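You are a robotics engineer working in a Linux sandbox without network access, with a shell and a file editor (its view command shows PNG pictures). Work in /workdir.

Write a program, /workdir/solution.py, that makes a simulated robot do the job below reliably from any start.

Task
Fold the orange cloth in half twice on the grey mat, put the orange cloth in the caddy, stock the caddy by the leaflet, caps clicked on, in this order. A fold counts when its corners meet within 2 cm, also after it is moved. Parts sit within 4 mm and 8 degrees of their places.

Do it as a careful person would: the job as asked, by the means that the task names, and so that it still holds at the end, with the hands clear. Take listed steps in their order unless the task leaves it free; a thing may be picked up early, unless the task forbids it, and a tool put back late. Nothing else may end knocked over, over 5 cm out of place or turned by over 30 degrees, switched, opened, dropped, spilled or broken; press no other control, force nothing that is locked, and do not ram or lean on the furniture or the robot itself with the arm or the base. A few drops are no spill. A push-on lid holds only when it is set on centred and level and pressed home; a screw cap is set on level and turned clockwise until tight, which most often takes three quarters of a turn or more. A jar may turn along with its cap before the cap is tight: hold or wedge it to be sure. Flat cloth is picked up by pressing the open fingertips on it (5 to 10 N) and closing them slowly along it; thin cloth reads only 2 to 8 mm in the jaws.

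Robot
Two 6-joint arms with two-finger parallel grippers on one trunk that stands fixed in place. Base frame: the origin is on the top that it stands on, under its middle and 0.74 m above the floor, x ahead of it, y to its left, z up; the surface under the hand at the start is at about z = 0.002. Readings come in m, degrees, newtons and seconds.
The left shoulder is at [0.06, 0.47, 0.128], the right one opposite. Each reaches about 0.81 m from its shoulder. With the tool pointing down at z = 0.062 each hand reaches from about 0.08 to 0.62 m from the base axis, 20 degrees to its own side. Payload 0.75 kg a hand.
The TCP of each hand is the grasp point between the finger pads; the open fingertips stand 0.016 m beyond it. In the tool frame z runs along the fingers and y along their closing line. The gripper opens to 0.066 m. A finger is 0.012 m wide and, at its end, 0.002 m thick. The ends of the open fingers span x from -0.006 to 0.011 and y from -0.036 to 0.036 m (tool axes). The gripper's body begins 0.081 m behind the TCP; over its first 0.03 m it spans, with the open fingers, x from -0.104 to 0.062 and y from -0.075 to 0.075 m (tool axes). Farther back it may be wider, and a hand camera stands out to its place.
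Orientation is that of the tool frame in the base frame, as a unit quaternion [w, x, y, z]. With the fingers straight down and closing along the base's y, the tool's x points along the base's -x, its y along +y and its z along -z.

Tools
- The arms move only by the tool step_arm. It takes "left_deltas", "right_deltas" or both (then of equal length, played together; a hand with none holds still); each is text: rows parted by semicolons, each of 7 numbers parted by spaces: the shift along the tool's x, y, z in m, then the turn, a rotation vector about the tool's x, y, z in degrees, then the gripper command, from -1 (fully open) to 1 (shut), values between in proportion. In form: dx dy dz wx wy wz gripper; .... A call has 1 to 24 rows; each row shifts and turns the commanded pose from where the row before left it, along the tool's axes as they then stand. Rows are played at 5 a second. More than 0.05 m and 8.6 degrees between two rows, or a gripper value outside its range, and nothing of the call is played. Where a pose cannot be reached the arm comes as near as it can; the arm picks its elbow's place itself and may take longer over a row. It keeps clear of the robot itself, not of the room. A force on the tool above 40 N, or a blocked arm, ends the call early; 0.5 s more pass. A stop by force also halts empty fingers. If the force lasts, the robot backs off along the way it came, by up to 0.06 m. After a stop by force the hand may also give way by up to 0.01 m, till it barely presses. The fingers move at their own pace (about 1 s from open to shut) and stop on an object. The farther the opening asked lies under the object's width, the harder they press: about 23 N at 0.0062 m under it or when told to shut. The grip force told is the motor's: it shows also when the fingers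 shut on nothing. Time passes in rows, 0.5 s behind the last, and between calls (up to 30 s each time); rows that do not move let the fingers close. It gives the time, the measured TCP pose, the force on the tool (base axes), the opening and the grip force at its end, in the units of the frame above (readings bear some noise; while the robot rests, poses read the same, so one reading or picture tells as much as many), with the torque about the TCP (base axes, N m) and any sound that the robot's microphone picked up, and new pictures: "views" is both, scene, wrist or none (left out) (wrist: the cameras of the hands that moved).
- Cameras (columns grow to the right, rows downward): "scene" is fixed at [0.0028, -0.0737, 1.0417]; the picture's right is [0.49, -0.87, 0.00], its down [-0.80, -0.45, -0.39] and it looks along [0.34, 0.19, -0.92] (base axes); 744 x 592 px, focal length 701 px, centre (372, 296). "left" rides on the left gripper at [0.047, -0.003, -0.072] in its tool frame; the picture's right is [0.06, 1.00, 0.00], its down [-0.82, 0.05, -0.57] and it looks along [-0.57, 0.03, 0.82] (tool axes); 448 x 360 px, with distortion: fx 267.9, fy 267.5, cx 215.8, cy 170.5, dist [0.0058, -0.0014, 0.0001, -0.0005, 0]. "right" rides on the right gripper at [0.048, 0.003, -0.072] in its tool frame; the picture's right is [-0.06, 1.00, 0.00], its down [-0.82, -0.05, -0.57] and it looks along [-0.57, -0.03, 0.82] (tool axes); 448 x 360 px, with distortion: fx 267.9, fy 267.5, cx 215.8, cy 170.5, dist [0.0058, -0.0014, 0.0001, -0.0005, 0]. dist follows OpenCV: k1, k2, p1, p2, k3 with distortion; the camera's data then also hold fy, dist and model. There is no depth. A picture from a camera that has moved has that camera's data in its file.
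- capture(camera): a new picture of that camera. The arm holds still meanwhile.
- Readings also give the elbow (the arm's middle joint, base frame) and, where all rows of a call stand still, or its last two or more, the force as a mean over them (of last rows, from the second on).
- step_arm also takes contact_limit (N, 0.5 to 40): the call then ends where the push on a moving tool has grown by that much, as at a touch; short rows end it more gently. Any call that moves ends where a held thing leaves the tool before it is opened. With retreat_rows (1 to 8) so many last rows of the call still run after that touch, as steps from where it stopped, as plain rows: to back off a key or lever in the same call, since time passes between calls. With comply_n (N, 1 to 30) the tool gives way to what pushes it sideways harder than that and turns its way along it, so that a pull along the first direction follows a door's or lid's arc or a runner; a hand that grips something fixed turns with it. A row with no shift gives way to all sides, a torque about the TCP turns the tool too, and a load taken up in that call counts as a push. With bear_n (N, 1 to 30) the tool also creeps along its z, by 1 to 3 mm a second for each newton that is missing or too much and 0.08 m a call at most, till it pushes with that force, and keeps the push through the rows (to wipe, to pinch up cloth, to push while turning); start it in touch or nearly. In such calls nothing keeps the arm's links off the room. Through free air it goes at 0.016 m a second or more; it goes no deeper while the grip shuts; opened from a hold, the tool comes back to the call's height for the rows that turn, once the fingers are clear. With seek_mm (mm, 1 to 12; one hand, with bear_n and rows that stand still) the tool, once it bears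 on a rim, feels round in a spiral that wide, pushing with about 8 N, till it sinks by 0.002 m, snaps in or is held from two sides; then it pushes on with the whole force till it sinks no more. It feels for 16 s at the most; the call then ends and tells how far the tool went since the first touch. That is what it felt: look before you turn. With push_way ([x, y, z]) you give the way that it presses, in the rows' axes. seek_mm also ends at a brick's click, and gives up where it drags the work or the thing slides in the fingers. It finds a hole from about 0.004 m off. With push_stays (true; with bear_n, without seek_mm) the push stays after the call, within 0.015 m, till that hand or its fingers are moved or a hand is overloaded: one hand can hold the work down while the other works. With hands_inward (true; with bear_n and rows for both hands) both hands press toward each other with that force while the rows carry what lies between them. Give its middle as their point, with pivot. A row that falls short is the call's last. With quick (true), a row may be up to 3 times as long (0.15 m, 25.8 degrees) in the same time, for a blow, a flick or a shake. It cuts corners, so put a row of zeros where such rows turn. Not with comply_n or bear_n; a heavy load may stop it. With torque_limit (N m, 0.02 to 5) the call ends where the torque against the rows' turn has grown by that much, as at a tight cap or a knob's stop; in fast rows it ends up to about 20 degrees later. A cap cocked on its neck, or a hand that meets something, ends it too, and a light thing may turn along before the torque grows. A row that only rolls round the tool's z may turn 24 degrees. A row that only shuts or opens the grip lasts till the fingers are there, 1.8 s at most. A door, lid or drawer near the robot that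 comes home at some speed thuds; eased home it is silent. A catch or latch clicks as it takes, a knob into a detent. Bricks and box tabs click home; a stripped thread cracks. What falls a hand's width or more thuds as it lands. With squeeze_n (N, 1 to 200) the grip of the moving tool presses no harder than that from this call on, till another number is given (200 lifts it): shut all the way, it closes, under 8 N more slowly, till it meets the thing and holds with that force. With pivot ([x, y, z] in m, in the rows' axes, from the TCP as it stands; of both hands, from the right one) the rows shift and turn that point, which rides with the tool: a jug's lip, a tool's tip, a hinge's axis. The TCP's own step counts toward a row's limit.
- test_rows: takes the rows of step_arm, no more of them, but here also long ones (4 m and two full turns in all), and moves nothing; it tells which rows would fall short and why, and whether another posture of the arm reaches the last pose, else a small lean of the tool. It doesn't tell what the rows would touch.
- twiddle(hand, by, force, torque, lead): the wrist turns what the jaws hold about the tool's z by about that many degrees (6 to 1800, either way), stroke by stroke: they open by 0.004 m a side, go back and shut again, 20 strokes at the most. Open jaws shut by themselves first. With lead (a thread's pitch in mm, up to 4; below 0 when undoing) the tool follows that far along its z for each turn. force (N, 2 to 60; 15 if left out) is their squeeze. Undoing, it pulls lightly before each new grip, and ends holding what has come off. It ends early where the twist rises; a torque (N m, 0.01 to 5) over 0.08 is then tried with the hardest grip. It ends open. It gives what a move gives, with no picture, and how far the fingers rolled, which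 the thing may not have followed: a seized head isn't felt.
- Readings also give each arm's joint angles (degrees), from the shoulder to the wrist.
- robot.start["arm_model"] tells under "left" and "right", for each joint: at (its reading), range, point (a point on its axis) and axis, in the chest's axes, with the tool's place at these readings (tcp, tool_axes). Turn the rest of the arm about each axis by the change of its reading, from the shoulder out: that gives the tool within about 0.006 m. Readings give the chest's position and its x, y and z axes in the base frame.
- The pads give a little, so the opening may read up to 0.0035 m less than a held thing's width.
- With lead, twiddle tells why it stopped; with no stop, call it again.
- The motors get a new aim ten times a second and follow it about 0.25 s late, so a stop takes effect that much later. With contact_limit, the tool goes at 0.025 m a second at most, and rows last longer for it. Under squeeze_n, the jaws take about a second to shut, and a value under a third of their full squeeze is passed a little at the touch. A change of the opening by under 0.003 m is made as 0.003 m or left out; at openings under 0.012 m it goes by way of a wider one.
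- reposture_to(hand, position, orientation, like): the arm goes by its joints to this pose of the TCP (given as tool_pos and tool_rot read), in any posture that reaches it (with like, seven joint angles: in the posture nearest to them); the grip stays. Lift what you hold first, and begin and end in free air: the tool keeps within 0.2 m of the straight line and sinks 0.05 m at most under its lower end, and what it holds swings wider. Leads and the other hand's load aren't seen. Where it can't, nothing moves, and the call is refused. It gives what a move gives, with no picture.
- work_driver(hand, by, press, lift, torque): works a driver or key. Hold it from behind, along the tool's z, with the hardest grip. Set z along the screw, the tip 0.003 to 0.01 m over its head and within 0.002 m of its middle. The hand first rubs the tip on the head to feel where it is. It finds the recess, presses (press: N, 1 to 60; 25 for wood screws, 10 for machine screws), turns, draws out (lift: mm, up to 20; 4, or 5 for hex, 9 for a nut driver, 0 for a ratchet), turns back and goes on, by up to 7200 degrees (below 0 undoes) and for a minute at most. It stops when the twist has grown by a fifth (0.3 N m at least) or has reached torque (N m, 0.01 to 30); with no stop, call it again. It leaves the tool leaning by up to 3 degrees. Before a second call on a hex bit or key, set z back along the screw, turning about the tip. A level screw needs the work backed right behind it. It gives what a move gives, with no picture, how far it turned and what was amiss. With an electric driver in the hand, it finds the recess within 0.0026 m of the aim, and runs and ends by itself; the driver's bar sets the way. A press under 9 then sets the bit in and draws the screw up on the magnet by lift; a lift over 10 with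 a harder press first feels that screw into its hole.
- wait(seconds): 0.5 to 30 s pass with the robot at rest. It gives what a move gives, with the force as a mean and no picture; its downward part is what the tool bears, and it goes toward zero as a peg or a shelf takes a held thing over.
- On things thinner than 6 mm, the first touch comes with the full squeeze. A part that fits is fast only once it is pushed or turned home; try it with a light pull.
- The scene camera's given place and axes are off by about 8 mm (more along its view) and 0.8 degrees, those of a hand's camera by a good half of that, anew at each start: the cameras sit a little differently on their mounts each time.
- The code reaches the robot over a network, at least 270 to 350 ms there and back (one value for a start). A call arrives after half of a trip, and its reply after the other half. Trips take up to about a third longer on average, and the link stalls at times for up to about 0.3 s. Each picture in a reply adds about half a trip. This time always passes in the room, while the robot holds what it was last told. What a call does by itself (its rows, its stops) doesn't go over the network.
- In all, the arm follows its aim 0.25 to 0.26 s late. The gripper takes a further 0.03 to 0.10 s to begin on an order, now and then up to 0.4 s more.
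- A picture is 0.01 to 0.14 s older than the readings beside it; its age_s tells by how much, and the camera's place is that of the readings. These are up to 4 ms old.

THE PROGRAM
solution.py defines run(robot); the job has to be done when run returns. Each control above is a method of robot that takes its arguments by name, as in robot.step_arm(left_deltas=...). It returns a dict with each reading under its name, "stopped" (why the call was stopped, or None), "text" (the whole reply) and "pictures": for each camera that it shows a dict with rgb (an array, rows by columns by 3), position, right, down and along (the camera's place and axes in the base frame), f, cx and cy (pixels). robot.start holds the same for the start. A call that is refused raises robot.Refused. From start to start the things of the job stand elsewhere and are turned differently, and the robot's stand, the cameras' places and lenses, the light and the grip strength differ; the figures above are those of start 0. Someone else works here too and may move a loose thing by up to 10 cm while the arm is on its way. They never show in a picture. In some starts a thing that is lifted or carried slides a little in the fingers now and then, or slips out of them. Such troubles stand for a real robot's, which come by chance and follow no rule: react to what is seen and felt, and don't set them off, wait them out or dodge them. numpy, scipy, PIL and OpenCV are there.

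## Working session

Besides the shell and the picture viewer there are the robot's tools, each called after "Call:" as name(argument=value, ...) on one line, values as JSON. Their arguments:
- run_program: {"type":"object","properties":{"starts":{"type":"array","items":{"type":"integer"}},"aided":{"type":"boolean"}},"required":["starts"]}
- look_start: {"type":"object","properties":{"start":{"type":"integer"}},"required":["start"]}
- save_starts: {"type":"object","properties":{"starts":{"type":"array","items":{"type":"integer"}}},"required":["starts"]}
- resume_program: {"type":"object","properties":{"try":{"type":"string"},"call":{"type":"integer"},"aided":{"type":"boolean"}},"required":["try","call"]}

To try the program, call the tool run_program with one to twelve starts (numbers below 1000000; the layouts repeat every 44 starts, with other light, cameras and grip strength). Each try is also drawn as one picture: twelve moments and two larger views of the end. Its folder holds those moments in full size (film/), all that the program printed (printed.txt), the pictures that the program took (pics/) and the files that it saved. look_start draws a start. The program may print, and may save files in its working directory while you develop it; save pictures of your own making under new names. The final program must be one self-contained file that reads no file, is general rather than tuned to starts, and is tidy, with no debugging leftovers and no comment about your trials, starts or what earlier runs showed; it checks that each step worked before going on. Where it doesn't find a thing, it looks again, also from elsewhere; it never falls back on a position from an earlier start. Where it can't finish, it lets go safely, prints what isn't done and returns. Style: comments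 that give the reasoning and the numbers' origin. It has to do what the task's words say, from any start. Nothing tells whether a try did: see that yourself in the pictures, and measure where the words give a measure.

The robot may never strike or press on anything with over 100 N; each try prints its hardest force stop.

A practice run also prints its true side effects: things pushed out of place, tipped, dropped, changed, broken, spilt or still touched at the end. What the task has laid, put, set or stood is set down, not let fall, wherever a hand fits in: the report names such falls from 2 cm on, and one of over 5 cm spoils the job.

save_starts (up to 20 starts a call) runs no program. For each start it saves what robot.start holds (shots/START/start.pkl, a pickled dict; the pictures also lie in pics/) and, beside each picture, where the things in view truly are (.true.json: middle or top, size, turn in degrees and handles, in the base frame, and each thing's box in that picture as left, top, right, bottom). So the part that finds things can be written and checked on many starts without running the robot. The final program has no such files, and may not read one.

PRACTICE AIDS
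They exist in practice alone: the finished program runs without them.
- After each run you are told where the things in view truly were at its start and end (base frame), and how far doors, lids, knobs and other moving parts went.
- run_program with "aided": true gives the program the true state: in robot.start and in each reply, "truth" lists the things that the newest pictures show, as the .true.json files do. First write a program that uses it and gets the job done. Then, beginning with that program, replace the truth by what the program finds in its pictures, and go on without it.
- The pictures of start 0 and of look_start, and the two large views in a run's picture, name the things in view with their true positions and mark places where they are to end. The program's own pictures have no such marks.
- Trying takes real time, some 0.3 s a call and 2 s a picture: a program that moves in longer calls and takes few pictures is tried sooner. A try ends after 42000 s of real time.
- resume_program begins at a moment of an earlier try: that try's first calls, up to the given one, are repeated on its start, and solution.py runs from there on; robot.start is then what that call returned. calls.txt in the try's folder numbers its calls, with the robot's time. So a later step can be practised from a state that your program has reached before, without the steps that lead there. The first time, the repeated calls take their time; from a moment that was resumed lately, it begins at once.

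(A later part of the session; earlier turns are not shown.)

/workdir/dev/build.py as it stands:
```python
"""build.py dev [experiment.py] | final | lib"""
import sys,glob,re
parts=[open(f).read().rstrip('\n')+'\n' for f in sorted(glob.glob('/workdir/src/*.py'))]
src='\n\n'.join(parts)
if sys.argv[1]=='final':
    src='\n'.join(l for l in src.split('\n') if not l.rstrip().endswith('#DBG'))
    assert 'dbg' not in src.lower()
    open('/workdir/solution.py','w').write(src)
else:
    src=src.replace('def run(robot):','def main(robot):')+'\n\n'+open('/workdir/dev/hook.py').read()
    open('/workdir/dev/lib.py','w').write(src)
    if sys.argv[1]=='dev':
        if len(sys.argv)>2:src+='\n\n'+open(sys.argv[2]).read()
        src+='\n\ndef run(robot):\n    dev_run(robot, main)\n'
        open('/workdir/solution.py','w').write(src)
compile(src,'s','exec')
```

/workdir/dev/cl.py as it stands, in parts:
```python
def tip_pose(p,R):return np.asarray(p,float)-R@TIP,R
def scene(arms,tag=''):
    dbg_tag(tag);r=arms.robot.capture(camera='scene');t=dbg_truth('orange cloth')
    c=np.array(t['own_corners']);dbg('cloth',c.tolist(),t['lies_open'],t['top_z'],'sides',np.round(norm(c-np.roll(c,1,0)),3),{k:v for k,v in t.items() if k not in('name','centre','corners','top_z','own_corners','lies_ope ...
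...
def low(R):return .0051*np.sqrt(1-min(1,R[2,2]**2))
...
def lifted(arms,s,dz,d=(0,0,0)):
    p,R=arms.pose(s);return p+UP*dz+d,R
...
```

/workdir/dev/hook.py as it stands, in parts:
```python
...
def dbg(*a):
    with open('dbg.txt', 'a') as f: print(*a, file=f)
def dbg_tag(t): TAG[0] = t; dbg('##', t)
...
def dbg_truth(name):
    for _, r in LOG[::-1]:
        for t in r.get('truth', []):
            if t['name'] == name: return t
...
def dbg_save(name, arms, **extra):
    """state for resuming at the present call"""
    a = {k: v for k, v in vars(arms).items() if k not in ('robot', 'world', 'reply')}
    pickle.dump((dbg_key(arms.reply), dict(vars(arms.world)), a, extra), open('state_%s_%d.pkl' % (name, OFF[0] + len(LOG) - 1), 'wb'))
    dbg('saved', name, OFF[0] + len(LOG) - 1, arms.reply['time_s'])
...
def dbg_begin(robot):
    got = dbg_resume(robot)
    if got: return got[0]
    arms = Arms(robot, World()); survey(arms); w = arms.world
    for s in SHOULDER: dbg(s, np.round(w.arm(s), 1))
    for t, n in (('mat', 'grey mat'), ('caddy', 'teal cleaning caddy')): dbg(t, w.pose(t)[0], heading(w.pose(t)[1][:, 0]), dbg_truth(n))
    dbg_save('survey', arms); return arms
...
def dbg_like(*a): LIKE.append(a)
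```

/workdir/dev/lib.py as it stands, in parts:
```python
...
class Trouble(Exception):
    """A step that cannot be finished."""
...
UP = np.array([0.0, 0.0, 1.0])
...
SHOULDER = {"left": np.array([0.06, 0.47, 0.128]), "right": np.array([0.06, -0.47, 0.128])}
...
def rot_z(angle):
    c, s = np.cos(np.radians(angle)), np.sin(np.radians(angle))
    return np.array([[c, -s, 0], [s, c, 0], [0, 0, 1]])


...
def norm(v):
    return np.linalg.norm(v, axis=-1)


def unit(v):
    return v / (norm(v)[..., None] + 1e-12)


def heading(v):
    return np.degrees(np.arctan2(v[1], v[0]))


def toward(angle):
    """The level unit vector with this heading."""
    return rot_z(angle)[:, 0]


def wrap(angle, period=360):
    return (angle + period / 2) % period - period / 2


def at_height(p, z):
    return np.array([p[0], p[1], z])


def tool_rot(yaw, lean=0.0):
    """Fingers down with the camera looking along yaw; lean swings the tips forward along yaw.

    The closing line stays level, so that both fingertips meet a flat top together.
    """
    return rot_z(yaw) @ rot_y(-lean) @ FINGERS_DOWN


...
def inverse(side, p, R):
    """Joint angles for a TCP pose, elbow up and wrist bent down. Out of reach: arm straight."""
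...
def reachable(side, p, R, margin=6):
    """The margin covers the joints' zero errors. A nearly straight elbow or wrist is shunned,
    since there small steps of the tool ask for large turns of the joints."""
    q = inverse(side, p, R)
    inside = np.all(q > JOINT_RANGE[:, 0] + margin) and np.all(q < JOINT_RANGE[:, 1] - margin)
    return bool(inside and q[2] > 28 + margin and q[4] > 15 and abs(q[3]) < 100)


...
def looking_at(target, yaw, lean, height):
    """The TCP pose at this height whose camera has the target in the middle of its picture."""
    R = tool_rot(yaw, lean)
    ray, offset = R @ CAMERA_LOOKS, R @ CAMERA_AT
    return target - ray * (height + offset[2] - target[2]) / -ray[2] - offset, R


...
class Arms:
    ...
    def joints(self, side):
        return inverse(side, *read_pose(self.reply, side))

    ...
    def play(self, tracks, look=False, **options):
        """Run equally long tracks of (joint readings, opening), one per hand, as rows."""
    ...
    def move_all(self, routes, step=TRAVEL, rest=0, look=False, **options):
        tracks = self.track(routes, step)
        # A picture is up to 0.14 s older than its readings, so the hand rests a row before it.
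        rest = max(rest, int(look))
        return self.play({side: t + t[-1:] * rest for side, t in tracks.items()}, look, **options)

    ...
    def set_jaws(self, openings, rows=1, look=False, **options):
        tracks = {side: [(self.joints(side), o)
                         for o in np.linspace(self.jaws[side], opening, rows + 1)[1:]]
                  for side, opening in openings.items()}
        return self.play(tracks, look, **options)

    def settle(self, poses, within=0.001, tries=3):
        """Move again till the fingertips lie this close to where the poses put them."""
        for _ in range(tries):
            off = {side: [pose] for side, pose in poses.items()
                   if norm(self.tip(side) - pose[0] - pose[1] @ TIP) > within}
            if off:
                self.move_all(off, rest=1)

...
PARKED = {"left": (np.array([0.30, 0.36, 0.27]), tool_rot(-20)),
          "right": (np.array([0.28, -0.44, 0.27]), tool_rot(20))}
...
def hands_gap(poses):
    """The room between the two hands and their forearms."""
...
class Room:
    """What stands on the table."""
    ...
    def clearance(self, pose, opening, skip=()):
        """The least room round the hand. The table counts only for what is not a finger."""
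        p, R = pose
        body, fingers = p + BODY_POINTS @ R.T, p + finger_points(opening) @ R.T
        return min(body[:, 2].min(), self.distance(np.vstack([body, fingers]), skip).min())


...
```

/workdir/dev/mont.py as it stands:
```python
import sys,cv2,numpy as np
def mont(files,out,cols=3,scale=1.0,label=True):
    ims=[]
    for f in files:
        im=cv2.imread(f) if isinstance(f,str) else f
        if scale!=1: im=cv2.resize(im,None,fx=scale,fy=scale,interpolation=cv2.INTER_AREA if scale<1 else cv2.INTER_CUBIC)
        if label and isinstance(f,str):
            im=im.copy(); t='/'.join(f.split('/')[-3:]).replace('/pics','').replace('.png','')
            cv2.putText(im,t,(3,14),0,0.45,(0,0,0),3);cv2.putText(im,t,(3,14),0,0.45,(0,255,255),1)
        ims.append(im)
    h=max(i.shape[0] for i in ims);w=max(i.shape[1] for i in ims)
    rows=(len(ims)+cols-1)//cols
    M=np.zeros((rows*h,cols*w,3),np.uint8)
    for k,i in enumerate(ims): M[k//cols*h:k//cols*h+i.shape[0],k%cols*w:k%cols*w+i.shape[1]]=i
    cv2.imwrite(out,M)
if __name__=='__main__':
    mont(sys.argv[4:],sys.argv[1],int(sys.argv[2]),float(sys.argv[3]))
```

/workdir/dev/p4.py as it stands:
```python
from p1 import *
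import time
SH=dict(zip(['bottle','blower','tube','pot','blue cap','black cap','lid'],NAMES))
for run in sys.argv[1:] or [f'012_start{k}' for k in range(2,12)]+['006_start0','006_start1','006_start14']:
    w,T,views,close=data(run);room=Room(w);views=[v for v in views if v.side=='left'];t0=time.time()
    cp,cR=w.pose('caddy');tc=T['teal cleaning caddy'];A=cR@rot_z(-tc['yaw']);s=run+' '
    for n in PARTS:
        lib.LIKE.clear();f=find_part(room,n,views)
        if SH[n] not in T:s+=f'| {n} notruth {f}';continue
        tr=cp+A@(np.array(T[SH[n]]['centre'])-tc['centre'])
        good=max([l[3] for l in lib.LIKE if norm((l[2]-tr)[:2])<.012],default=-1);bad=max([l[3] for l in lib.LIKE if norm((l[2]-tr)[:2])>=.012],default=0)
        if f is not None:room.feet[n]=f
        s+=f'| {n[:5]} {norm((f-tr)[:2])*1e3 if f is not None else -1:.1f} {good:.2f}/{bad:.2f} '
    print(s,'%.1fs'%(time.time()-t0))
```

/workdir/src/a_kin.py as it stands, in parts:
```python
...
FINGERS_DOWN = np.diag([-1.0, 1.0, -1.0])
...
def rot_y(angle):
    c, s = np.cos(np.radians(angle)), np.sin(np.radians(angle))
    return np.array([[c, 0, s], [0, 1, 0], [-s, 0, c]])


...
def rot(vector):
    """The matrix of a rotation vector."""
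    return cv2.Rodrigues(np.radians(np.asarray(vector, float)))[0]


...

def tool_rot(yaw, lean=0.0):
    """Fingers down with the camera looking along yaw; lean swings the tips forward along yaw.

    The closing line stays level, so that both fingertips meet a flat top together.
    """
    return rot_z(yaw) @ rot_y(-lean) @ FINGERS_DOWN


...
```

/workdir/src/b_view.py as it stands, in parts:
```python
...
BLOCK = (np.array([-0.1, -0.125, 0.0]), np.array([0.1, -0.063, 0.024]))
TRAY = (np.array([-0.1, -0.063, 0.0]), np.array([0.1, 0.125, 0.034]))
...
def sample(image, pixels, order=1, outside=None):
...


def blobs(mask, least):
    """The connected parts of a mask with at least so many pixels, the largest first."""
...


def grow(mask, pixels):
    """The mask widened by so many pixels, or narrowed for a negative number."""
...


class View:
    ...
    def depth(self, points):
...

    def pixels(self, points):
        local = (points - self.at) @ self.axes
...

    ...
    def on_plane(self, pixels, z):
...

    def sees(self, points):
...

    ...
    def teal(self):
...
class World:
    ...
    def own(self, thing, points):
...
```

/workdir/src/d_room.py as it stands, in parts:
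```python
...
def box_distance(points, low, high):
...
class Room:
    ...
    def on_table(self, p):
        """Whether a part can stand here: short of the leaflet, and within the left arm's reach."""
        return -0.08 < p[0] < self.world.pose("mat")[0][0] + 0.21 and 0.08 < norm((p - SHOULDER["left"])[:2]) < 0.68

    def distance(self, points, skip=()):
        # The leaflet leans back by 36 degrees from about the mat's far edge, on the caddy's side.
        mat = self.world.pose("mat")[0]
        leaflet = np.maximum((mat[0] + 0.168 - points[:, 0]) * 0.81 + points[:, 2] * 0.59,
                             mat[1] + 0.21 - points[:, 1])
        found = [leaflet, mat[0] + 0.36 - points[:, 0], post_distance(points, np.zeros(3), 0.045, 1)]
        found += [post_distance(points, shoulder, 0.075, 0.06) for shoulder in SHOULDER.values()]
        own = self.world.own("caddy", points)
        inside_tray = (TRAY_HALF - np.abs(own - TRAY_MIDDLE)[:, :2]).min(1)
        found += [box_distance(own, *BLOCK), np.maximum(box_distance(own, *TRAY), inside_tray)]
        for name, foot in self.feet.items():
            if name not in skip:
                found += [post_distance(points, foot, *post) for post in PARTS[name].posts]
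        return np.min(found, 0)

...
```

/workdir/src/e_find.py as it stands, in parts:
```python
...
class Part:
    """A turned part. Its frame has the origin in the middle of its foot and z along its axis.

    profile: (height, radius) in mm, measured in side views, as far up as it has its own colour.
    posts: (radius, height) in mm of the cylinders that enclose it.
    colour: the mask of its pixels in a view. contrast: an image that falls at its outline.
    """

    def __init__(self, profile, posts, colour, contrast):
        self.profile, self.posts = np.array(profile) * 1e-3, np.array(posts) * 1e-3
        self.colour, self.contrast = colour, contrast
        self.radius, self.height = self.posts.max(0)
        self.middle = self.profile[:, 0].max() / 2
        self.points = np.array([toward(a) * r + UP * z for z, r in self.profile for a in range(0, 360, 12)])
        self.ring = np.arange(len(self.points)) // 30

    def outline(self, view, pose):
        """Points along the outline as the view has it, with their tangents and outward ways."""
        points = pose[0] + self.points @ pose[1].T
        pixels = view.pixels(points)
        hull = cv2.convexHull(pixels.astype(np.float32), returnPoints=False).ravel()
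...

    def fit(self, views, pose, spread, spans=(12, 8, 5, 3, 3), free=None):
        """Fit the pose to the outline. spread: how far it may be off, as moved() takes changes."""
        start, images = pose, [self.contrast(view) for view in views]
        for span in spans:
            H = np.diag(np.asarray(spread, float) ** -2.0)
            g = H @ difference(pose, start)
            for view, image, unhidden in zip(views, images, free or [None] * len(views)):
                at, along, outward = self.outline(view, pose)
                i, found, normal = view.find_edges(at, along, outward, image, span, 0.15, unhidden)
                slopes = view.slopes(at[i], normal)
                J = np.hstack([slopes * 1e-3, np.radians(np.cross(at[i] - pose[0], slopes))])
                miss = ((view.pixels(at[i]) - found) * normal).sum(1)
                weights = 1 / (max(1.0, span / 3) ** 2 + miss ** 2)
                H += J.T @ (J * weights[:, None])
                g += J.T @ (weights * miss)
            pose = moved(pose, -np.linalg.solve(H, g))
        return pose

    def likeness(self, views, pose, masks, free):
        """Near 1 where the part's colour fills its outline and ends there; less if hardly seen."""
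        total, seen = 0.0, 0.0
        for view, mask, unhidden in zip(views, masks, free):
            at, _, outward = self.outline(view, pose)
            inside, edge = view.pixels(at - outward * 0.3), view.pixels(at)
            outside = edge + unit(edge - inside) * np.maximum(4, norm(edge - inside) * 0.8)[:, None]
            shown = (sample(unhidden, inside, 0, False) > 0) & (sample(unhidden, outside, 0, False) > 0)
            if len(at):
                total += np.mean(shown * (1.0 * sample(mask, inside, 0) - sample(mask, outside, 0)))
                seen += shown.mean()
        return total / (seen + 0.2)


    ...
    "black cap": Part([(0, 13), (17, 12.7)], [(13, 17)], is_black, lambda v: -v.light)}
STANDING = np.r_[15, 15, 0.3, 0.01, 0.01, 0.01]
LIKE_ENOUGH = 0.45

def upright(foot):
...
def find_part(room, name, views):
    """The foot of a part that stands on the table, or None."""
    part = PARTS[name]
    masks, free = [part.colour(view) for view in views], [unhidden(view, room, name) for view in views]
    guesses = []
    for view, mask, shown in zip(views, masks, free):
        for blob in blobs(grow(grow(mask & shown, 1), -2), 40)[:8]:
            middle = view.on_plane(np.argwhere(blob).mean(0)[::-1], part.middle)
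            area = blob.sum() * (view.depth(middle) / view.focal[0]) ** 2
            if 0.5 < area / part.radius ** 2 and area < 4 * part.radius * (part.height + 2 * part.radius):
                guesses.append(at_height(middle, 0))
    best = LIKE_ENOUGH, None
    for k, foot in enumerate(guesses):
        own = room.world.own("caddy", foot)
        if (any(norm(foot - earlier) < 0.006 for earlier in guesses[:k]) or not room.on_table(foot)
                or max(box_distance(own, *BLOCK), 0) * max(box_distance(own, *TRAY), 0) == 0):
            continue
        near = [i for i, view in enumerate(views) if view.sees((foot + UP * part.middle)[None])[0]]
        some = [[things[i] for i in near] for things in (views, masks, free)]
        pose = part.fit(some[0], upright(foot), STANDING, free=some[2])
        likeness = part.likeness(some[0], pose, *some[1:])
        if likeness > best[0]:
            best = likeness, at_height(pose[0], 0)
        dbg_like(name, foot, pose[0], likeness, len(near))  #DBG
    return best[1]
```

View /workdir/dev/v/a.png

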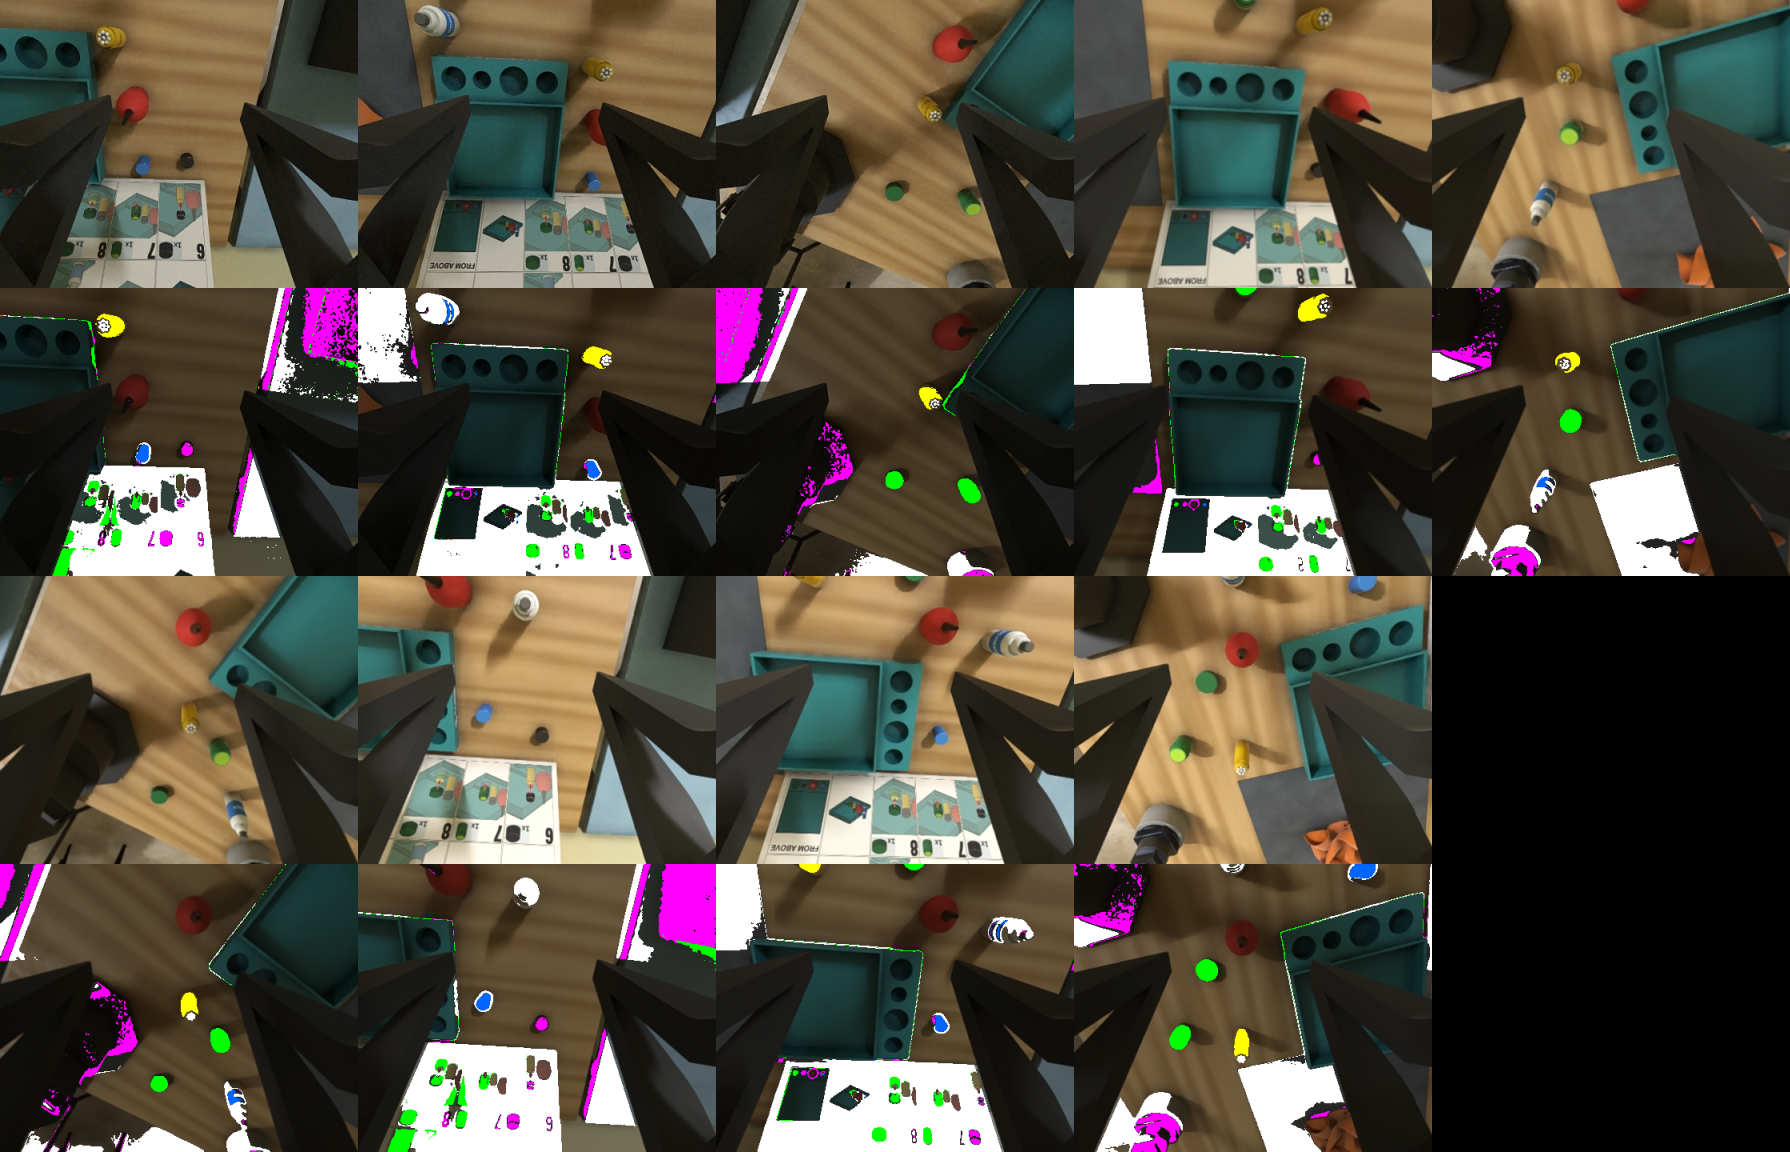

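```bash
cd /workdir; python - <<'E'
s=open('/workdir/src/e_find.py').read()
a=s.index('    colour: the mask');b=s.index('        self.radius, self.height')
s=s[:a]+'''    colour: the mask of its pixels in a view. contrast: an image that falls at its outline.
    marks: rings of a telling colour as (height, radius, degrees that they face up, colour).
    """

    def __init__(self, profile, posts, colour, contrast, marks):
        self.profile, self.posts = np.array(profile) * 1e-3, np.array(posts) * 1e-3
        self.colour, self.contrast, self.marks = colour, contrast, marks
'''+s[b:]
a=s.index('    def likeness');b=s.index('STANDING =')
s=s[:a]+'''    def likeness(self, views, pose, free):
        """Near 1 where the part's colour fills its outline and ends there, and its marks show."""
        hits, seen = np.zeros((2, 1 + len(self.marks)))
        round_it = np.array([toward(a) for a in range(0, 360, 20)]) @ pose[1].T
        for view, unhidden in zip(views, free):
            at, _, outward = self.outline(view, pose)
            inside, edge, mask = view.pixels(at - outward * 0.3), view.pixels(at), self.colour(view)
            outside = edge + unit(edge - inside) * np.maximum(4, norm(edge - inside) * 0.8)[:, None]
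            shown = sample(unhidden, inside, 0, False) & sample(unhidden, outside, 0, False)
            hits[0] += np.sum(shown * (1.0 * sample(mask, inside, 0) - sample(mask, outside, 0))) / max(len(at), 1)
            seen[0] += shown.sum() / max(len(at), 1)
            for k, (z, radius, rise, colour) in enumerate(self.marks, 1):
                points = pose[0] + (pose[1][:, 2] * z + round_it * radius) * 1e-3
                facing = unit(round_it + pose[1][:, 2] * np.tan(np.radians(rise)))
                shown = (unit(view.at - points) * facing).sum(1) > 0.25
                shown &= sample(unhidden, view.pixels(points), 0, False)
                hits[k] += np.mean(shown & sample(colour(view), view.pixels(points), 0))
                seen[k] += shown.mean()
        shares = hits / (seen + 0.05)
        return max(shares[0], 0) * shares[1:].min()


def is_red(view):
    return (view.red > 0.8) & (view.red > -1.5 * view.blue)


def is_yellow(view):
    return (view.blue < -0.85) & (view.red > 0.05) & (view.red < 0.15 - 0.28 * view.blue)


def is_green(view):
    return (view.red < -0.05) & (view.blue < -0.2 + 0.15 * view.red) & ~view.teal()


def is_lime(view):
    return (view.red < 0.02) & (view.blue < -0.7) & (view.blue < 2 * view.red)


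def is_blue(view):
    return (view.blue > 0.05) & (view.red < -0.2)


def is_white(view):
    return (view.blue > -0.33) & (np.abs(view.red) < 0.22) & (view.light > view.table_light - 0.5)


def is_dark(view):
    return (view.light < view.table_light - 0.7) & (np.abs(view.red - 0.2) < 0.4) & (view.blue > -0.5)


def is_black(view):
    return (view.light < view.table_light - 0.6) & (view.blue > -0.36) & (np.abs(view.red - 0.1) < 0.3)


# In the order of the search: the plainer parts are looked for where the striking ones are not.
PARTS = {
    "blower": Part([(0, 20.5), (26, 21), (40, 23.2), (50, 23.3), (60, 20.8), (70, 16.5), (81, 6)],
                   [(23.5, 74), (10, 118)], is_red, lambda v: -v.tealness, [(55, 22, 15, is_red)]),
    "tube": Part([(0, 12.5), (67, 12.5), (77, 9.5)], [(12.5, 79)],
                 is_yellow, lambda v: v.tealness + v.warmth, [(58, 12.5, 0, is_yellow)]),
    "pot": Part([(0, 17), (36, 17), (44, 14.5)], [(17, 44)],
                is_green, lambda v: v.tealness, [(44, 7, 89, is_lime)]),
    "bottle": Part([(0, 15.8), (66, 15.8), (74, 11.5), (85, 9)], [(16, 74), (10, 96)],
                   lambda v: is_white(v) | is_blue(v), lambda v: -v.warmth,
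                   [(52, 15.8, 0, is_blue), (72, 12.5, 30, is_white)]),
    "lid": Part([(0, 18), (15, 17.7)], [(18, 15)], is_green, lambda v: v.tealness, [(15, 11, 89, is_green)]),
    "blue cap": Part([(0, 12), (29, 11.7)], [(12, 29)], is_blue, lambda v: -v.warmth, [(29, 6, 89, is_blue)]),
    "black cap": Part([(0, 13), (17, 12.7)], [(13, 17)], is_dark, lambda v: -v.light, [(17, 7, 89, is_black)])}
'''+s[b:]
a=s.index('    masks, free = [part');
s=s[:a]+'''    free = [unhidden(view, room, name) for view in views]
    height, _, _, telling = part.marks[0]
    guesses = []
    for view, shown in zip(views, free):
        for blob in blobs(grow(grow(telling(view) & shown, 2), -3), 15)[:10]:
            middle = view.on_plane(np.argwhere(blob).mean(0)[::-1], height * 1e-3)
            area = blob.sum() * (view.depth(middle) / view.focal[0]) ** 2
            if 0.2 * part.radius ** 2 < area < 3 * part.radius * (part.height + 2 * part.radius):
                guesses.append(at_height(middle, 0))
    best = LIKE_ENOUGH, None
    for k, foot in enumerate(guesses):
        if room.on_table(foot) and all(norm(foot - earlier) > 0.006 for earlier in guesses[:k]):
            near = [i for i, view in enumerate(views) if view.sees((foot + UP * part.middle)[None])[0]]
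            near_views, near_free = [views[i] for i in near], [free[i] for i in near]
            pose = part.fit(near_views, upright(foot), STANDING, free=near_free)
            likeness = part.likeness(near_views, pose, near_free)
            if likeness > best[0]:
                best = likeness, at_height(pose[0], 0)
            dbg_like(name, foot, pose[0], likeness, len(near))  #DBG
    return best[1]
'''
s=s.replace("LIKE_ENOUGH = 0.45","LIKE_ENOUGH = 0.3").replace("spans=(12, 8, 5, 3, 3)","spans=(16, 12, 8, 5, 3, 3)")
open('/workdir/src/e_find.py','w').write(s)
s=open('/workdir/src/d_room.py').read()
a=s.index('        """Whether a part can');b=s.index('    def distance')
s=s[:a]+'''        """Whether a part can stand here: beside the caddy, short of the leaflet, within reach."""
        return (box_distance(self.world.own("caddy", p), BLOCK[0], TRAY[1]) > 0.003
                and -0.08 < p[0] < self.world.pose("mat")[0][0] + 0.21
                and 0.09 < norm((p - SHOULDER["left"])[:2]) < 0.68)

'''+s[b:]
open('/workdir/src/d_room.py','w').write(s)
E
python dev/build.py lib; python dev/p4.py
```

```text
012_start2 | blowe 0.4 0.91/0.00 | tube 2.2 0.83/0.00 | pot 1.7 0.98/0.00 | bottl 2.1 0.53/0.03 | lid 1.6 0.77/0.07 | blue  0.7 0.91/0.01 | black 0.9 0.74/0.33  3.4s
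012_start3 | blowe 1.8 0.92/0.00 | tube 3.1 0.86/0.19 | pot 4.5 0.91/0.00 | bottl 1.2 0.69/0.04 | lid 0.6 0.99/0.25 | blue  1.5 0.80/0.00 | black 1.9 0.95/0.14  4.3s
012_start4 | blowe 1.3 0.86/0.00 | tube 2.3 0.75/0.39 | pot 0.7 0.97/0.00 | bottl 1.0 0.82/0.00 | lid 0.6 0.99/0.13 | blue  1.9 0.80/0.00 | black 0.9 0.83/0.29  3.2s
012_start5 | blowe 2.8 0.86/0.00 | tube 1.8 0.67/0.09 | pot 5.5 0.97/0.01 | bottl 1.3 0.81/0.03 | lid 0.9 0.93/0.27 | blue  0.7 0.81/0.01 | black 0.7 0.74/0.36  3.5s
012_start6 | blowe 5.3 0.94/0.00 | tube 0.8 0.80/0.25 | pot 1.6 0.98/0.00 | bottl 1.2 0.46/0.02 | lid 1.0 0.98/0.05 | blue  1.0 0.86/0.06 | black 1.0 0.66/0.40  4.5s
012_start7 | blowe 2.5 0.95/0.00 | tube 9.8 0.68/0.00 | pot 0.4 0.99/0.00 | bottl 0.8 0.74/0.14 | lid 0.3 0.99/0.38 | blue  1.3 0.93/0.03 | black 1.0 0.77/0.29  3.4s
012_start8 | blowe 0.8 0.91/0.17 | tube 1.4 0.74/0.18 | pot 0.6 0.96/0.01 | bottl 3.4 0.54/0.09 | lid 2.6 0.91/0.02 | blue  2.4 0.74/0.04 | black 0.6 0.79/0.15  3.1s
012_start9 | blowe 1.5 0.89/0.04 | tube 1.3 0.76/0.05 | pot 0.4 0.99/0.01 | bottl 0.8 0.84/0.02 | lid 1.1 0.95/0.30 | blue  1.3 0.78/0.00 | black 1.1 0.68/0.25  3.6s
012_start10 | blowe 0.8 0.88/0.19 | tube 0.4 0.80/0.19 | pot 0.7 0.99/0.00 | bottl 1.0 0.81/0.12 | lid 1.4 0.95/0.32 | blue  0.5 0.95/0.00 | black 1.6 0.43/0.30  4.7s
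012_start11 | blowe 0.8 0.91/0.00 | tube 0.8 0.60/0.10 | pot 0.8 0.98/0.00 | bottl 0.6 0.61/0.06 | lid 0.3 0.77/0.36 | blue  1.2 0.89/0.00 | black 0.4 0.84/0.17  3.8s
006_start0 | blowe 1.0 0.92/0.17 | tube 0.9 0.82/0.33 | pot 1.5 0.99/0.03 | bottl 1.5 0.78/0.00 | lid 1.7 0.96/0.06 | blue  1.3 0.86/0.01 | black 1.6 0.49/0.12  3.5s
006_start1 | blowe 1.3 0.93/0.00 | tube 1.1 0.71/0.14 | pot 1.8 0.98/0.00 | bottl 0.7 0.72/0.03 | lid 0.9 0.77/0.01 | blue  1.2 0.80/0.02 | black 0.8 0.38/0.24  2.4s
006_start14 | blowe 0.5 0.92/0.08 | tube 0.8 0.75/0.00 | pot 2.2 0.98/0.02 | bottl 1.8 0.45/0.18 | lid 1.6 0.99/0.38 | blue  1.4 0.89/0.02 | black 2.3 0.79/0.27  2.7s
```

```bash
cd /workdir; cat >> dev/cl.py <<'E'
SH=dict(zip(['bottle','blower','tube','pot','blue cap','black cap','lid'],['white spray bottle','red air blower','yellow swab tube','green putty pot','blue bottle cap','black tube cap','green pot lid']))
def true_room(arms):
    room=Room(arms.world);arms.robot.capture(camera='scene')
    for n,m in SH.items():
        t=dbg_truth(m)
        if t:room.feet[n]=at_height(t['centre'],0)
    return room
def shift(arms):
    t=dbg_truth('grey mat');p,R=arms.world.pose('mat');A=rot_z(wrap(heading(R[:,0])-90,180))
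    return lambda q:at_height(p+A@(np.array(q)-t['top']),q[2])
def strain(side,pose):
    if not reachable(side,*pose):return np.inf
    return max(0,62-inverse(side,*pose)[2])*2
def options(room,side,tip,yaw,slack=(0,),flip=(0,180),leans=range(-30,46,5),opening=.04,rise=(0,.04)):
    out=[]
    for f in flip:
        for d in slack:
            for l in leans:
                R=tool_rot(yaw+f+d,l);c=abs(l)*.5+abs(d)+max(strain(side,tip_pose(tip+UP*h,R)) for h in rise)
                if c<1e3:
                    cl=min(room.clearance(tip_pose(tip+UP*h,R),opening) for h in rise)
                    if cl>.008:out.append((c+max(0,.025-cl)*1500,wrap(yaw+f+d),l))
    return sorted(out)
def choose(room,tips,yaws,flips=None,**k):
    o={s:options(room,s,tips[s],yaws[s],flip=flips[s] if flips else (0,180),**k)[:40] for s in tips}
    for c,a,b in sorted((a[0]+b[0],a,b) for a in o['left'] for b in o['right']):
        g=hands_gap({s:tip_pose(tips[s],tool_rot(*x[1:])) for s,x in(('left',a),('right',b))})
        if g>.02:dbg('choose',np.round(a,1),np.round(b,1),round(g,3));return {'left':a[1:],'right':b[1:]}
    raise Trouble('no stance %s %s'%(o['left'][:1],o['right'][:1]))
def goto(arms,poses):
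    arms.move_all({s:[(at_height(arms.pose(s)[0],max(.17,arms.pose(s)[0][2])),arms.pose(s)[1]),(at_height(p,.17),R)] for s,(p,R) in poses.items()})
def pinch2(arms,P,opening=.032,force=5,z=.007):
    up=lambda h:{s:tip_pose(at_height(p,h+low(R)),R) for s,(p,R) in P.items()}
    for s in P:arms.jaws[s]=opening
    goto(arms,up(.1))
    arms.move_all({s:[p] for s,p in up(z+.02).items()},step=.02,rest=1,look=True)
    arms.move_all({s:[p] for s,p in up(z+.007).items()},step=.01,rest=1)
    arms.settle(up(z+.005),.0015,2)
    arms.move_all({s:[p] for s,p in up(z).items()},step=.01,rest=1)
    for s in P:
        way=(-arms.pose(s)[1][2]).round(4).tolist()
        arms.play({s:[(arms.joints(s),opening)]*4},bear_n=force,push_way=way)
        if not arms.play({s:[(arms.joints(s),0)]},bear_n=force,push_way=way,look=True):arms.set_jaws({s:0},look=True)
def fold_by_middle(arms,room,pts,mid_end,u_end,d_end,L,opening=.032,z=.007,drag=.04,tag='',zend=.012):
    """pts: side->pinch point; u_end: heading right->left at the end; d_end: +1/-1 lay toward u+90*d"""
    u=heading(pts['left']-pts['right']);span=norm((pts['left']-pts['right'])[:2])
    st=choose(room,{s:at_height(p,.004) for s,p in pts.items()},{'left':u+180,'right':u},slack=(0,-10,10))
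    flips={s:(0 if abs(wrap(st[s][0]-(u+180 if s=='left' else u)))<90 else 180,) for s in pts}
    pinch2(arms,{s:(pts[s],tool_rot(*st[s])) for s in pts},opening,z=z)
    def at(mid,u,h,**k):
        tips={s:at_height(mid+toward(u)*span/2*sg,h) for s,sg in(('left',1),('right',-1))}
        c=choose(room,tips,{'left':u+180,'right':u},flips,slack=(0,-10,10,-20,20),rise=(0,),opening=0,**k)
        return {s:tip_pose(tips[s],tool_rot(*c[s])) for s in tips}
    def go(*ps,**k):arms.move_all({s:[p[s] for p in ps] for s in pts},**k)
    mid=(pts['left']+pts['right'])/2;d=toward(u_end+90*d_end)
    go({s:tip_pose(at_height(pts[s],.04),tool_rot(*st[s])) for s in pts},step=.008,look=True);scene(arms,tag+'lift')
    go(at(mid,u,L+.03),step=.015,rest=3,look=True);scene(arms,tag+'hang')
    go(at(mid_end-d*(L+drag+.02),u_end,L+.03),step=.015,rest=3)
    go(at(mid_end-d*(L*.5+drag*.6),u_end,L*.5),step=.012,look=True);scene(arms,tag+'half')
    go(at(mid_end-d*.02,u_end,.022),at(mid_end,u_end,zend),step=.01,look=True);scene(arms,tag+'laid')
    arms.set_jaws({s:.024 for s in pts},rows=2);arms.move_all({s:[lifted(arms,s,.04),lifted(arms,s,.16)] for s in pts},step=.02)
def top_view(arms,c,tag='top'):
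    arms.jaws.update(left=.066,right=.066);dbg_tag(tag);y=heading(c-SHOULDER['right'])
    arms.move_all({'left':[PARKED['left']],'right':[looking_at(c-toward(y)*.0,y,-20,.25)]},look=True)
E
cat > dev/x8.py <<'E'
exec(open('/workdir/dev/cl.py').read())
def main(robot):
    arms=dbg_begin(robot);w=arms.world;room=true_room(arms);f=shift(arms)
    c,mid=scene(arms,'begin');c=np.array([f(q) for q in c]);S=.258
    a=unit(at_height(c[3]-c[0],0));e=unit(at_height(c[0]-c[1],0));n=np.cross(UP,e)
    pts={'left':c[0]+n*S/2-e*.012,'right':c[1]+n*S/2+e*.012}
    fold_by_middle(arms,room,pts,np.array([.275,-.115,0]),62,1,.13,tag='1')
    top_view(arms,np.array([.33,-.14,0]));dbg_save('fold1',arms);scene(arms,'end')
E
python dev/build.py dev dev/x8.py
```

```text
(no output)
```

Call:
resume_program(try="009_start0", call=45, aided=true)

```text
start 0: the program ran to its end; ended at 176 s after 15 calls; force stops 0; side effects: screen cloth is still touched; picture: runs/014_start0/film.png
truly, at the start (base frame, m): orange cloth middle [0.381, -0.173, 0.019], its own corners [[0.276, -0.209, 0.003], [0.348, -0.218, 0.003], [0.462, -0.253, 0.005], [0.412, -0.032, 0.004]], 42% lying open; grey mat top [0.375, -0.195, 0.002], turned -90.0 degrees; caddy top [0.446, 0.15, 0.004], turned -90.0 degrees; white spray bottle middle [0.246, 0.084, 0.048], turned -31.0 degrees; red air blower middle [0.496, 0.309, 0.059], turned -15.0 degrees; yellow swab tube middle [0.184, 0.092, 0.039], turned -4.0 degrees; green putty pot middle [0.306, 0.296, 0.022], turned 154.0 degrees; blue bottle cap middle [0.372, 0.416, 0.015], turned -125.0 degrees; black tube cap middle [0.277, 0.429, 0.009], turned 158.0 degrees; green pot lid middle [0.203, 0.375, 0.008], turned 68.0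 degrees; teal cleaning caddy middle [0.415, 0.15, 0.017], turned -90.0 degrees; leaflet middle [0.644, 0.235, 0.133], turned -90.0 degrees
truly, at the end (base frame, m): orange cloth middle [0.339, -0.145, 0.092], its own corners [[0.329, -0.006, 0.047], [0.348, -0.265, 0.027], [0.31, -0.277, 0.032], [0.321, -0.014, 0.033]], 11% lying open; grey mat top [0.375, -0.195, 0.002], turned -90.0 degrees; caddy top [0.446, 0.15, 0.004], turned -90.0 degrees; white spray bottle middle [0.246, 0.084, 0.048], turned -31.0 degrees; red air blower middle [0.496, 0.309, 0.059], turned -15.0 degrees; yellow swab tube middle [0.184, 0.092, 0.039], turned -4.0 degrees; green putty pot middle [0.306, 0.296, 0.022], turned 154.0 degrees; blue bottle cap middle [0.372, 0.416, 0.015], turned -125.0 degrees; green pot lid middle [0.203, 0.375, 0.008], turned 68.0 degrees; teal cleaning caddy middle [0.415, 0.15, 0.017], turned -90.0 degrees; yellow data lead middle [0.33, -0.503, 0.002]; red data lead middle [0.233, -0.503, 0.002]; yellow data plug middle [0.306, -0.595, 0.004], turned 90.0 degrees; red data plug middle [0.257, -0.595, 0.004], turned 90.0 degrees; leaflet middle [0.644, 0.235, 0.133], turned -90.0 degrees
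Traceback (most recent call last):
  File "solution.py", line 1126, in dev_run
    try: main(Rec(robot))
         ~~~~^^^^^^^^^^^^
  File "solution.py", line 1142, in main
    fold_by_middle(arms,room,pts,np.array([.275,-.115,0]),62,1,.13,tag='1')
    ~~~~~~~~~~~~~~^^^^^^^^^^^^^^^^^^^^^^^^^^^^^^^^^^^^^^^^^^^^^^^^^^^^^^^^^
  File "<string>", line 90, in fold_by_middle
  File "<string>", line 84, in at
  File "<string>", line 61, in choose
<run_path>.Trouble: no stance [] [(0.0, -118.0, 0)]
```

```bash
cd /workdir; python - <<'E'
s=open('/workdir/src/a_kin.py').read()
s=s.replace('''def tool_rot(yaw, lean=0.0):
    """Fingers down with the camera looking along yaw; lean swings the tips forward along yaw.

    The closing line stays level, so that both fingertips meet a flat top together.
    """
    return rot_z(yaw) @ rot_y(-lean) @ FINGERS_DOWN''','''def tool_rot(yaw, lean=0.0, bank=0.0):
    """Fingers down with the camera looking along yaw; lean swings the tips forward along yaw.

    The closing line stays level, so that both fingertips meet a flat top together, unless bank
    swings the tips to the left.
    """
    return rot_z(yaw) @ rot([bank, 0, 0]) @ rot_y(-lean) @ FINGERS_DOWN''')
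open('/workdir/src/a_kin.py','w').write(s)
s=open('/workdir/dev/cl.py').read()
a=s.index('def options');b=s.index('def choose')
s=s[:a]+'''def options(room,side,tip,yaw,slack=(0,),flip=(0,180),leans=range(-30,46,5),opening=.04,rise=(0,.04),banks=(0,)):
    out=[];pre=[]
    for f,d,l,b in itertools.product(flip,slack,leans,banks):
        R=tool_rot(yaw+f+d,l,b);c=abs(l)*.5+abs(d)+abs(b)*.6+max(strain(side,tip_pose(tip+UP*h,R)) for h in rise)
        if c<1e3:pre.append((c,wrap(yaw+f+d),l,b))
    for c,*x in sorted(pre)[:120]:
        R=tool_rot(*x);cl=min(room.clearance(tip_pose(tip+UP*h,R),opening) for h in rise)
        if cl>.008:out.append((c+max(0,.025-cl)*1500,*x))
    return sorted(out)
'''+s[b:]
s=s.replace("slack=(0,-10,10,-20,20),rise=(0,),opening=0,","slack=(0,-15,15),rise=(0,),opening=0,banks=(0,-15,15,-30,30,-45,45),")
s=s.replace("    go(at(mid_end-d*(L+drag+.02)","    dbg_save('hang',arms)\n    go(at(mid_end-d*(L+drag+.02)")
open('/workdir/dev/cl.py','w').write(s)
E
python dev/build.py dev dev/x8.py; cut -c1-150 runs/014_start0/dbg.txt | head -40
```

```text
resumed /workdir/runs/009_start0/state_flat_45.pkl 0.001000000000000112
## begin
cloth [[0.476, -0.02, 0.003], [0.457, -0.275, 0.008], [0.266, -0.255, 0.009], [0.244, -0.008, 0.01]] 0.83 0.02 sides [0.232 0.256 0.192 0.248] {}
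choose [  7.5 -94.1  15. ] [  0.  -94.1   0. ] 0.091
  3  151 l n24 [ 0.3467 -0.0213  0.1572] e [ 2.3  1.4  3.2  0.3 -0.3  0.2] F [-6.5, 9.4, -3.0] op 0.032 0.0  
  3  151 r n24 [ 0.3286 -0.255   0.1538] e [ 0.7 -1.1 -0.2 -0.1 -0.1  0.4] F [4.7, 3.2, 1.4] op 0.032 0.1  
  4  153 l n8 [ 0.3451 -0.0246  0.0289] e [ 0.9 -1.9  0.6  0.  -0.  -0.3] F [1.4, -1.9, 1.7] op 0.032 0.0  
  4  153 r n8 [ 0.3287 -0.2515  0.0295] e [ 0.8  2.3  2.5  0.3 -0.2 -0.4] F [-0.2, 1.1, 2.4] op 0.032 0.1  
  5  155 l n3 [ 0.3445 -0.023   0.0148] e [ 0.2 -0.2 -0.5 -0.2 -0.3 -0. ] F [1.7, -2.7, 2.0] op 0.032 0.0  
  5  155 r n3 [ 0.3282 -0.2549  0.0126] e [ 0.3 -0.9 -1.4 -0.2 -0.1  0.2] F [-1.4, -0.5, 0.4] op 0.032 0.0  
  6  156 l n2 [ 0.3439 -0.0221  0.0125] e [-0.3  0.6 -0.8 -0.   0.   0. ] F [-4.7, 8.4, 0.6] op 0.032 0.0  
  7  157 l n2 [ 0.3443 -0.0224  0.0093] e [0.1 0.3 1.  0.3 0.  0.2] F [-5.2, 6.8, 0.8] op 0.032 0.1  
  7  157 r n2 [ 0.3275 -0.2541  0.0086] e [-0.3 -0.2  1.6 -0.   0.1 -0.3] F [-0.1, 0.6, 1.6] op 0.032 0.0  
  8  159 l n4 [ 0.3456 -0.0251  0.006 ] e [ 1.2 -2.5 -3.3 -0.6 -0.2  0.1] F [-3.1, 6.1, 6.9] op 0.032 0.0 {'bear_n': 5, 'push_way': [0.2535, 0.0008, 0
  9  161 l n1 [ 0.3458 -0.0279  0.0062] e [ 0.2 -2.6  0.1 -0.6 -0.3 -0.2] F [-3.3, 4.9, 5.9] op 0.002 23.7 {'bear_n': 5, 'push_way': [0.2535, 0.0008, 
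 10  163 r n4 [ 0.328  -0.2538  0.0036] e [ 0.9  0.5 -4.6  0.1 -0.1  0. ] F [-2.8, -1.5, 14.6] op 0.032 0.0 {'bear_n': 5, 'push_way': [0.0007, 0.0016,
 11  169 r n1 [ 0.3264 -0.2523  0.0035] e [-1.6  1.5 -0.1  0.1  0.1  0.3] F [-0.7, -0.4, 6.7] op 0.0078 9.2 {'bear_n': 5, 'push_way': [0.0007, 0.0016,
 12  171 l n6 [ 0.3431 -0.0182  0.029 ] e [ -1.    4.3 -11.    1.2   0.6   0.1] F [-0.1, -1.2, -3.7] op 0.002 23.0  
 12  171 r n6 [ 0.3277 -0.2561  0.0381] e [-0.  -2.2 -1.9 -0.2  0.3  0.1] F [0.8, 1.2, -3.5] op 0.0017 22.6  
## 1lift
cloth [[0.459, -0.014, 0.003], [0.44, -0.28, 0.008], [0.289, -0.258, 0.012], [0.263, -0.007, 0.008]] 0.75 0.043 sides [0.196 0.267 0.153 0.252] {}
choose [ 12.7 -94.1  25. ] [  0.  -94.1   0. ] 0.114
 14  175 l n12 [ 0.3435 -0.0217  0.159 ] e [-0.7  1.1 -1.   0.1  0.2 -0.1] F [2.0, -2.8, -3.5] op 0.002 23.1  
 14  175 r n12 [ 0.3275 -0.2529  0.1583] e [-0.3  1.  -1.7 -0.4  0.  -0.4] F [0.6, 0.0, -3.1] op 0.0017 23.0  
## 1hang
cloth [[0.326, -0.006, 0.047], [0.348, -0.265, 0.027], [0.31, -0.278, 0.031], [0.318, -0.015, 0.034]] 0.11 0.168 sides [0.018 0.261 0.04  0.263] {}
Traceback (most recent call last):
  File "solution.py", line 1126, in dev_run
    try: main(Rec(robot))
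         ~~~~^^^^^^^^^^^^
  File "solution.py", line 1142, in main
    fold_by_middle(arms,room,pts,np.array([.275,-.115,0]),62,1,.13,tag='1')
    ~~~~~~~~~~~~~~^^^^^^^^^^^^^^^^^^^^^^^^^^^^^^^^^^^^^^^^^^^^^^^^^^^^^^^^^
  File "<string>", line 90, in fold_by_middle
  File "<string>", line 84, in at
  File "<string>", line 61, in choose
<run_path>.Trouble: no stance [] [(0.0, -118.0, 0)]
```

Call:
resume_program(try="009_start0", call=45, aided=true)

```text
start 0: the program ran to its end; ended at 207 s after 26 calls; force stops 0; side effects: none; picture: runs/015_start0/film.png
truly, at the start (base frame, m): orange cloth middle [0.381, -0.173, 0.019], its own corners [[0.276, -0.209, 0.003], [0.348, -0.218, 0.003], [0.462, -0.253, 0.005], [0.412, -0.032, 0.004]], 42% lying open; grey mat top [0.375, -0.195, 0.002], turned -90.0 degrees; caddy top [0.446, 0.15, 0.004], turned -90.0 degrees; white spray bottle middle [0.246, 0.084, 0.048], turned -31.0 degrees; red air blower middle [0.496, 0.309, 0.059], turned -15.0 degrees; yellow swab tube middle [0.184, 0.092, 0.039], turned -4.0 degrees; green putty pot middle [0.306, 0.296, 0.022], turned 154.0 degrees; blue bottle cap middle [0.372, 0.416, 0.015], turned -125.0 degrees; black tube cap middle [0.277, 0.429, 0.009], turned 158.0 degrees; green pot lid middle [0.203, 0.375, 0.008], turned 68.0 degrees; teal cleaning caddy middle [0.415, 0.15, 0.017], turned -90.0 degrees; leaflet middle [0.644, 0.235, 0.133], turned -90.0 degrees
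truly, at the end (base frame, m): orange cloth middle [0.327, -0.151, 0.005], its own corners [[0.444, -0.053, 0.003], [0.314, -0.286, 0.018], [0.309, -0.307, 0.008], [0.459, -0.074, 0.003]], 53% lying open; grey mat top [0.375, -0.195, 0.002], turned -90.0 degrees; caddy top [0.446, 0.15, 0.004], turned -90.0 degrees; white spray bottle middle [0.246, 0.084, 0.048], turned -31.0 degrees; red air blower middle [0.496, 0.309, 0.059], turned -15.0 degrees; yellow swab tube middle [0.184, 0.092, 0.039], turned -4.0 degrees; green putty pot middle [0.306, 0.296, 0.022], turned 154.0 degrees; blue bottle cap middle [0.372, 0.416, 0.015], turned -125.0 degrees; black tube cap middle [0.277, 0.429, 0.009], turned 158.0 degrees; green pot lid middle [0.203, 0.375, 0.008], turned 68.0 degrees; teal cleaning caddy middle [0.415, 0.15, 0.017], turned -90.0 degrees; yellow data lead middle [0.33, -0.503, 0.002]; red data lead middle [0.233, -0.503, 0.002]; leaflet middle [0.644, 0.235, 0.133], turned -90.0 degrees; blue data lead middle [0.427, -0.503, 0.002]
```

```bash
cd /workdir; grep -E "^(cloth|choose|saved)" runs/015_start0/dbg.txt | cut -c1-170; python dev/logv.py 015_start0 1-200 6 0.7
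```

```text
cloth [[0.476, -0.02, 0.003], [0.457, -0.275, 0.008], [0.266, -0.255, 0.009], [0.244, -0.008, 0.01]] 0.83 0.02 sides [0.232 0.256 0.192 0.248] {}
choose [  7.5 -94.1  15.    0. ] [  0.  -94.1   0.    0. ] 0.091
cloth [[0.459, -0.014, 0.003], [0.44, -0.281, 0.009], [0.288, -0.257, 0.011], [0.269, -0.005, 0.009]] 0.74 0.044 sides [0.19  0.268 0.154 0.253] {}
choose [ 12.7 -94.1  25.    0. ] [  0.  -94.1   0.    0. ] 0.114
cloth [[0.338, -0.009, 0.046], [0.358, -0.262, 0.04], [0.308, -0.28, 0.033], [0.328, -0.015, 0.032]] 0.11 0.168 sides [0.018 0.254 0.054 0.266] {}
saved hang 61 180.2
choose [  75.9 -103.    45.    45. ] [   0. -118.    0.    0.] 0.155
choose [  20.5 -118.     5.    30. ] [   0. -118.    0.    0.] 0.073
cloth [[0.493, -0.08, 0.011], [0.368, -0.311, 0.026], [0.343, -0.314, 0.003], [0.477, -0.083, 0.003]] 0.36 0.073 sides [0.018 0.263 0.034 0.267] {}
choose [   9. -118.    0.   15.] [   5. -118.  -10.    0.] 0.079
choose [   5. -118.   10.    0.] [   9. -118.    0.  -15.] 0.08
cloth [[0.444, -0.053, 0.003], [0.314, -0.286, 0.017], [0.308, -0.307, 0.008], [0.459, -0.074, 0.003]] 0.51 0.021 sides [0.026 0.267 0.024 0.278] {}
saved fold1 70 206.1
cloth [[0.444, -0.053, 0.003], [0.314, -0.286, 0.018], [0.309, -0.307, 0.008], [0.459, -0.074, 0.003]] 0.53 0.018 sides [0.026 0.267 0.024 0.277] {}
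21
```

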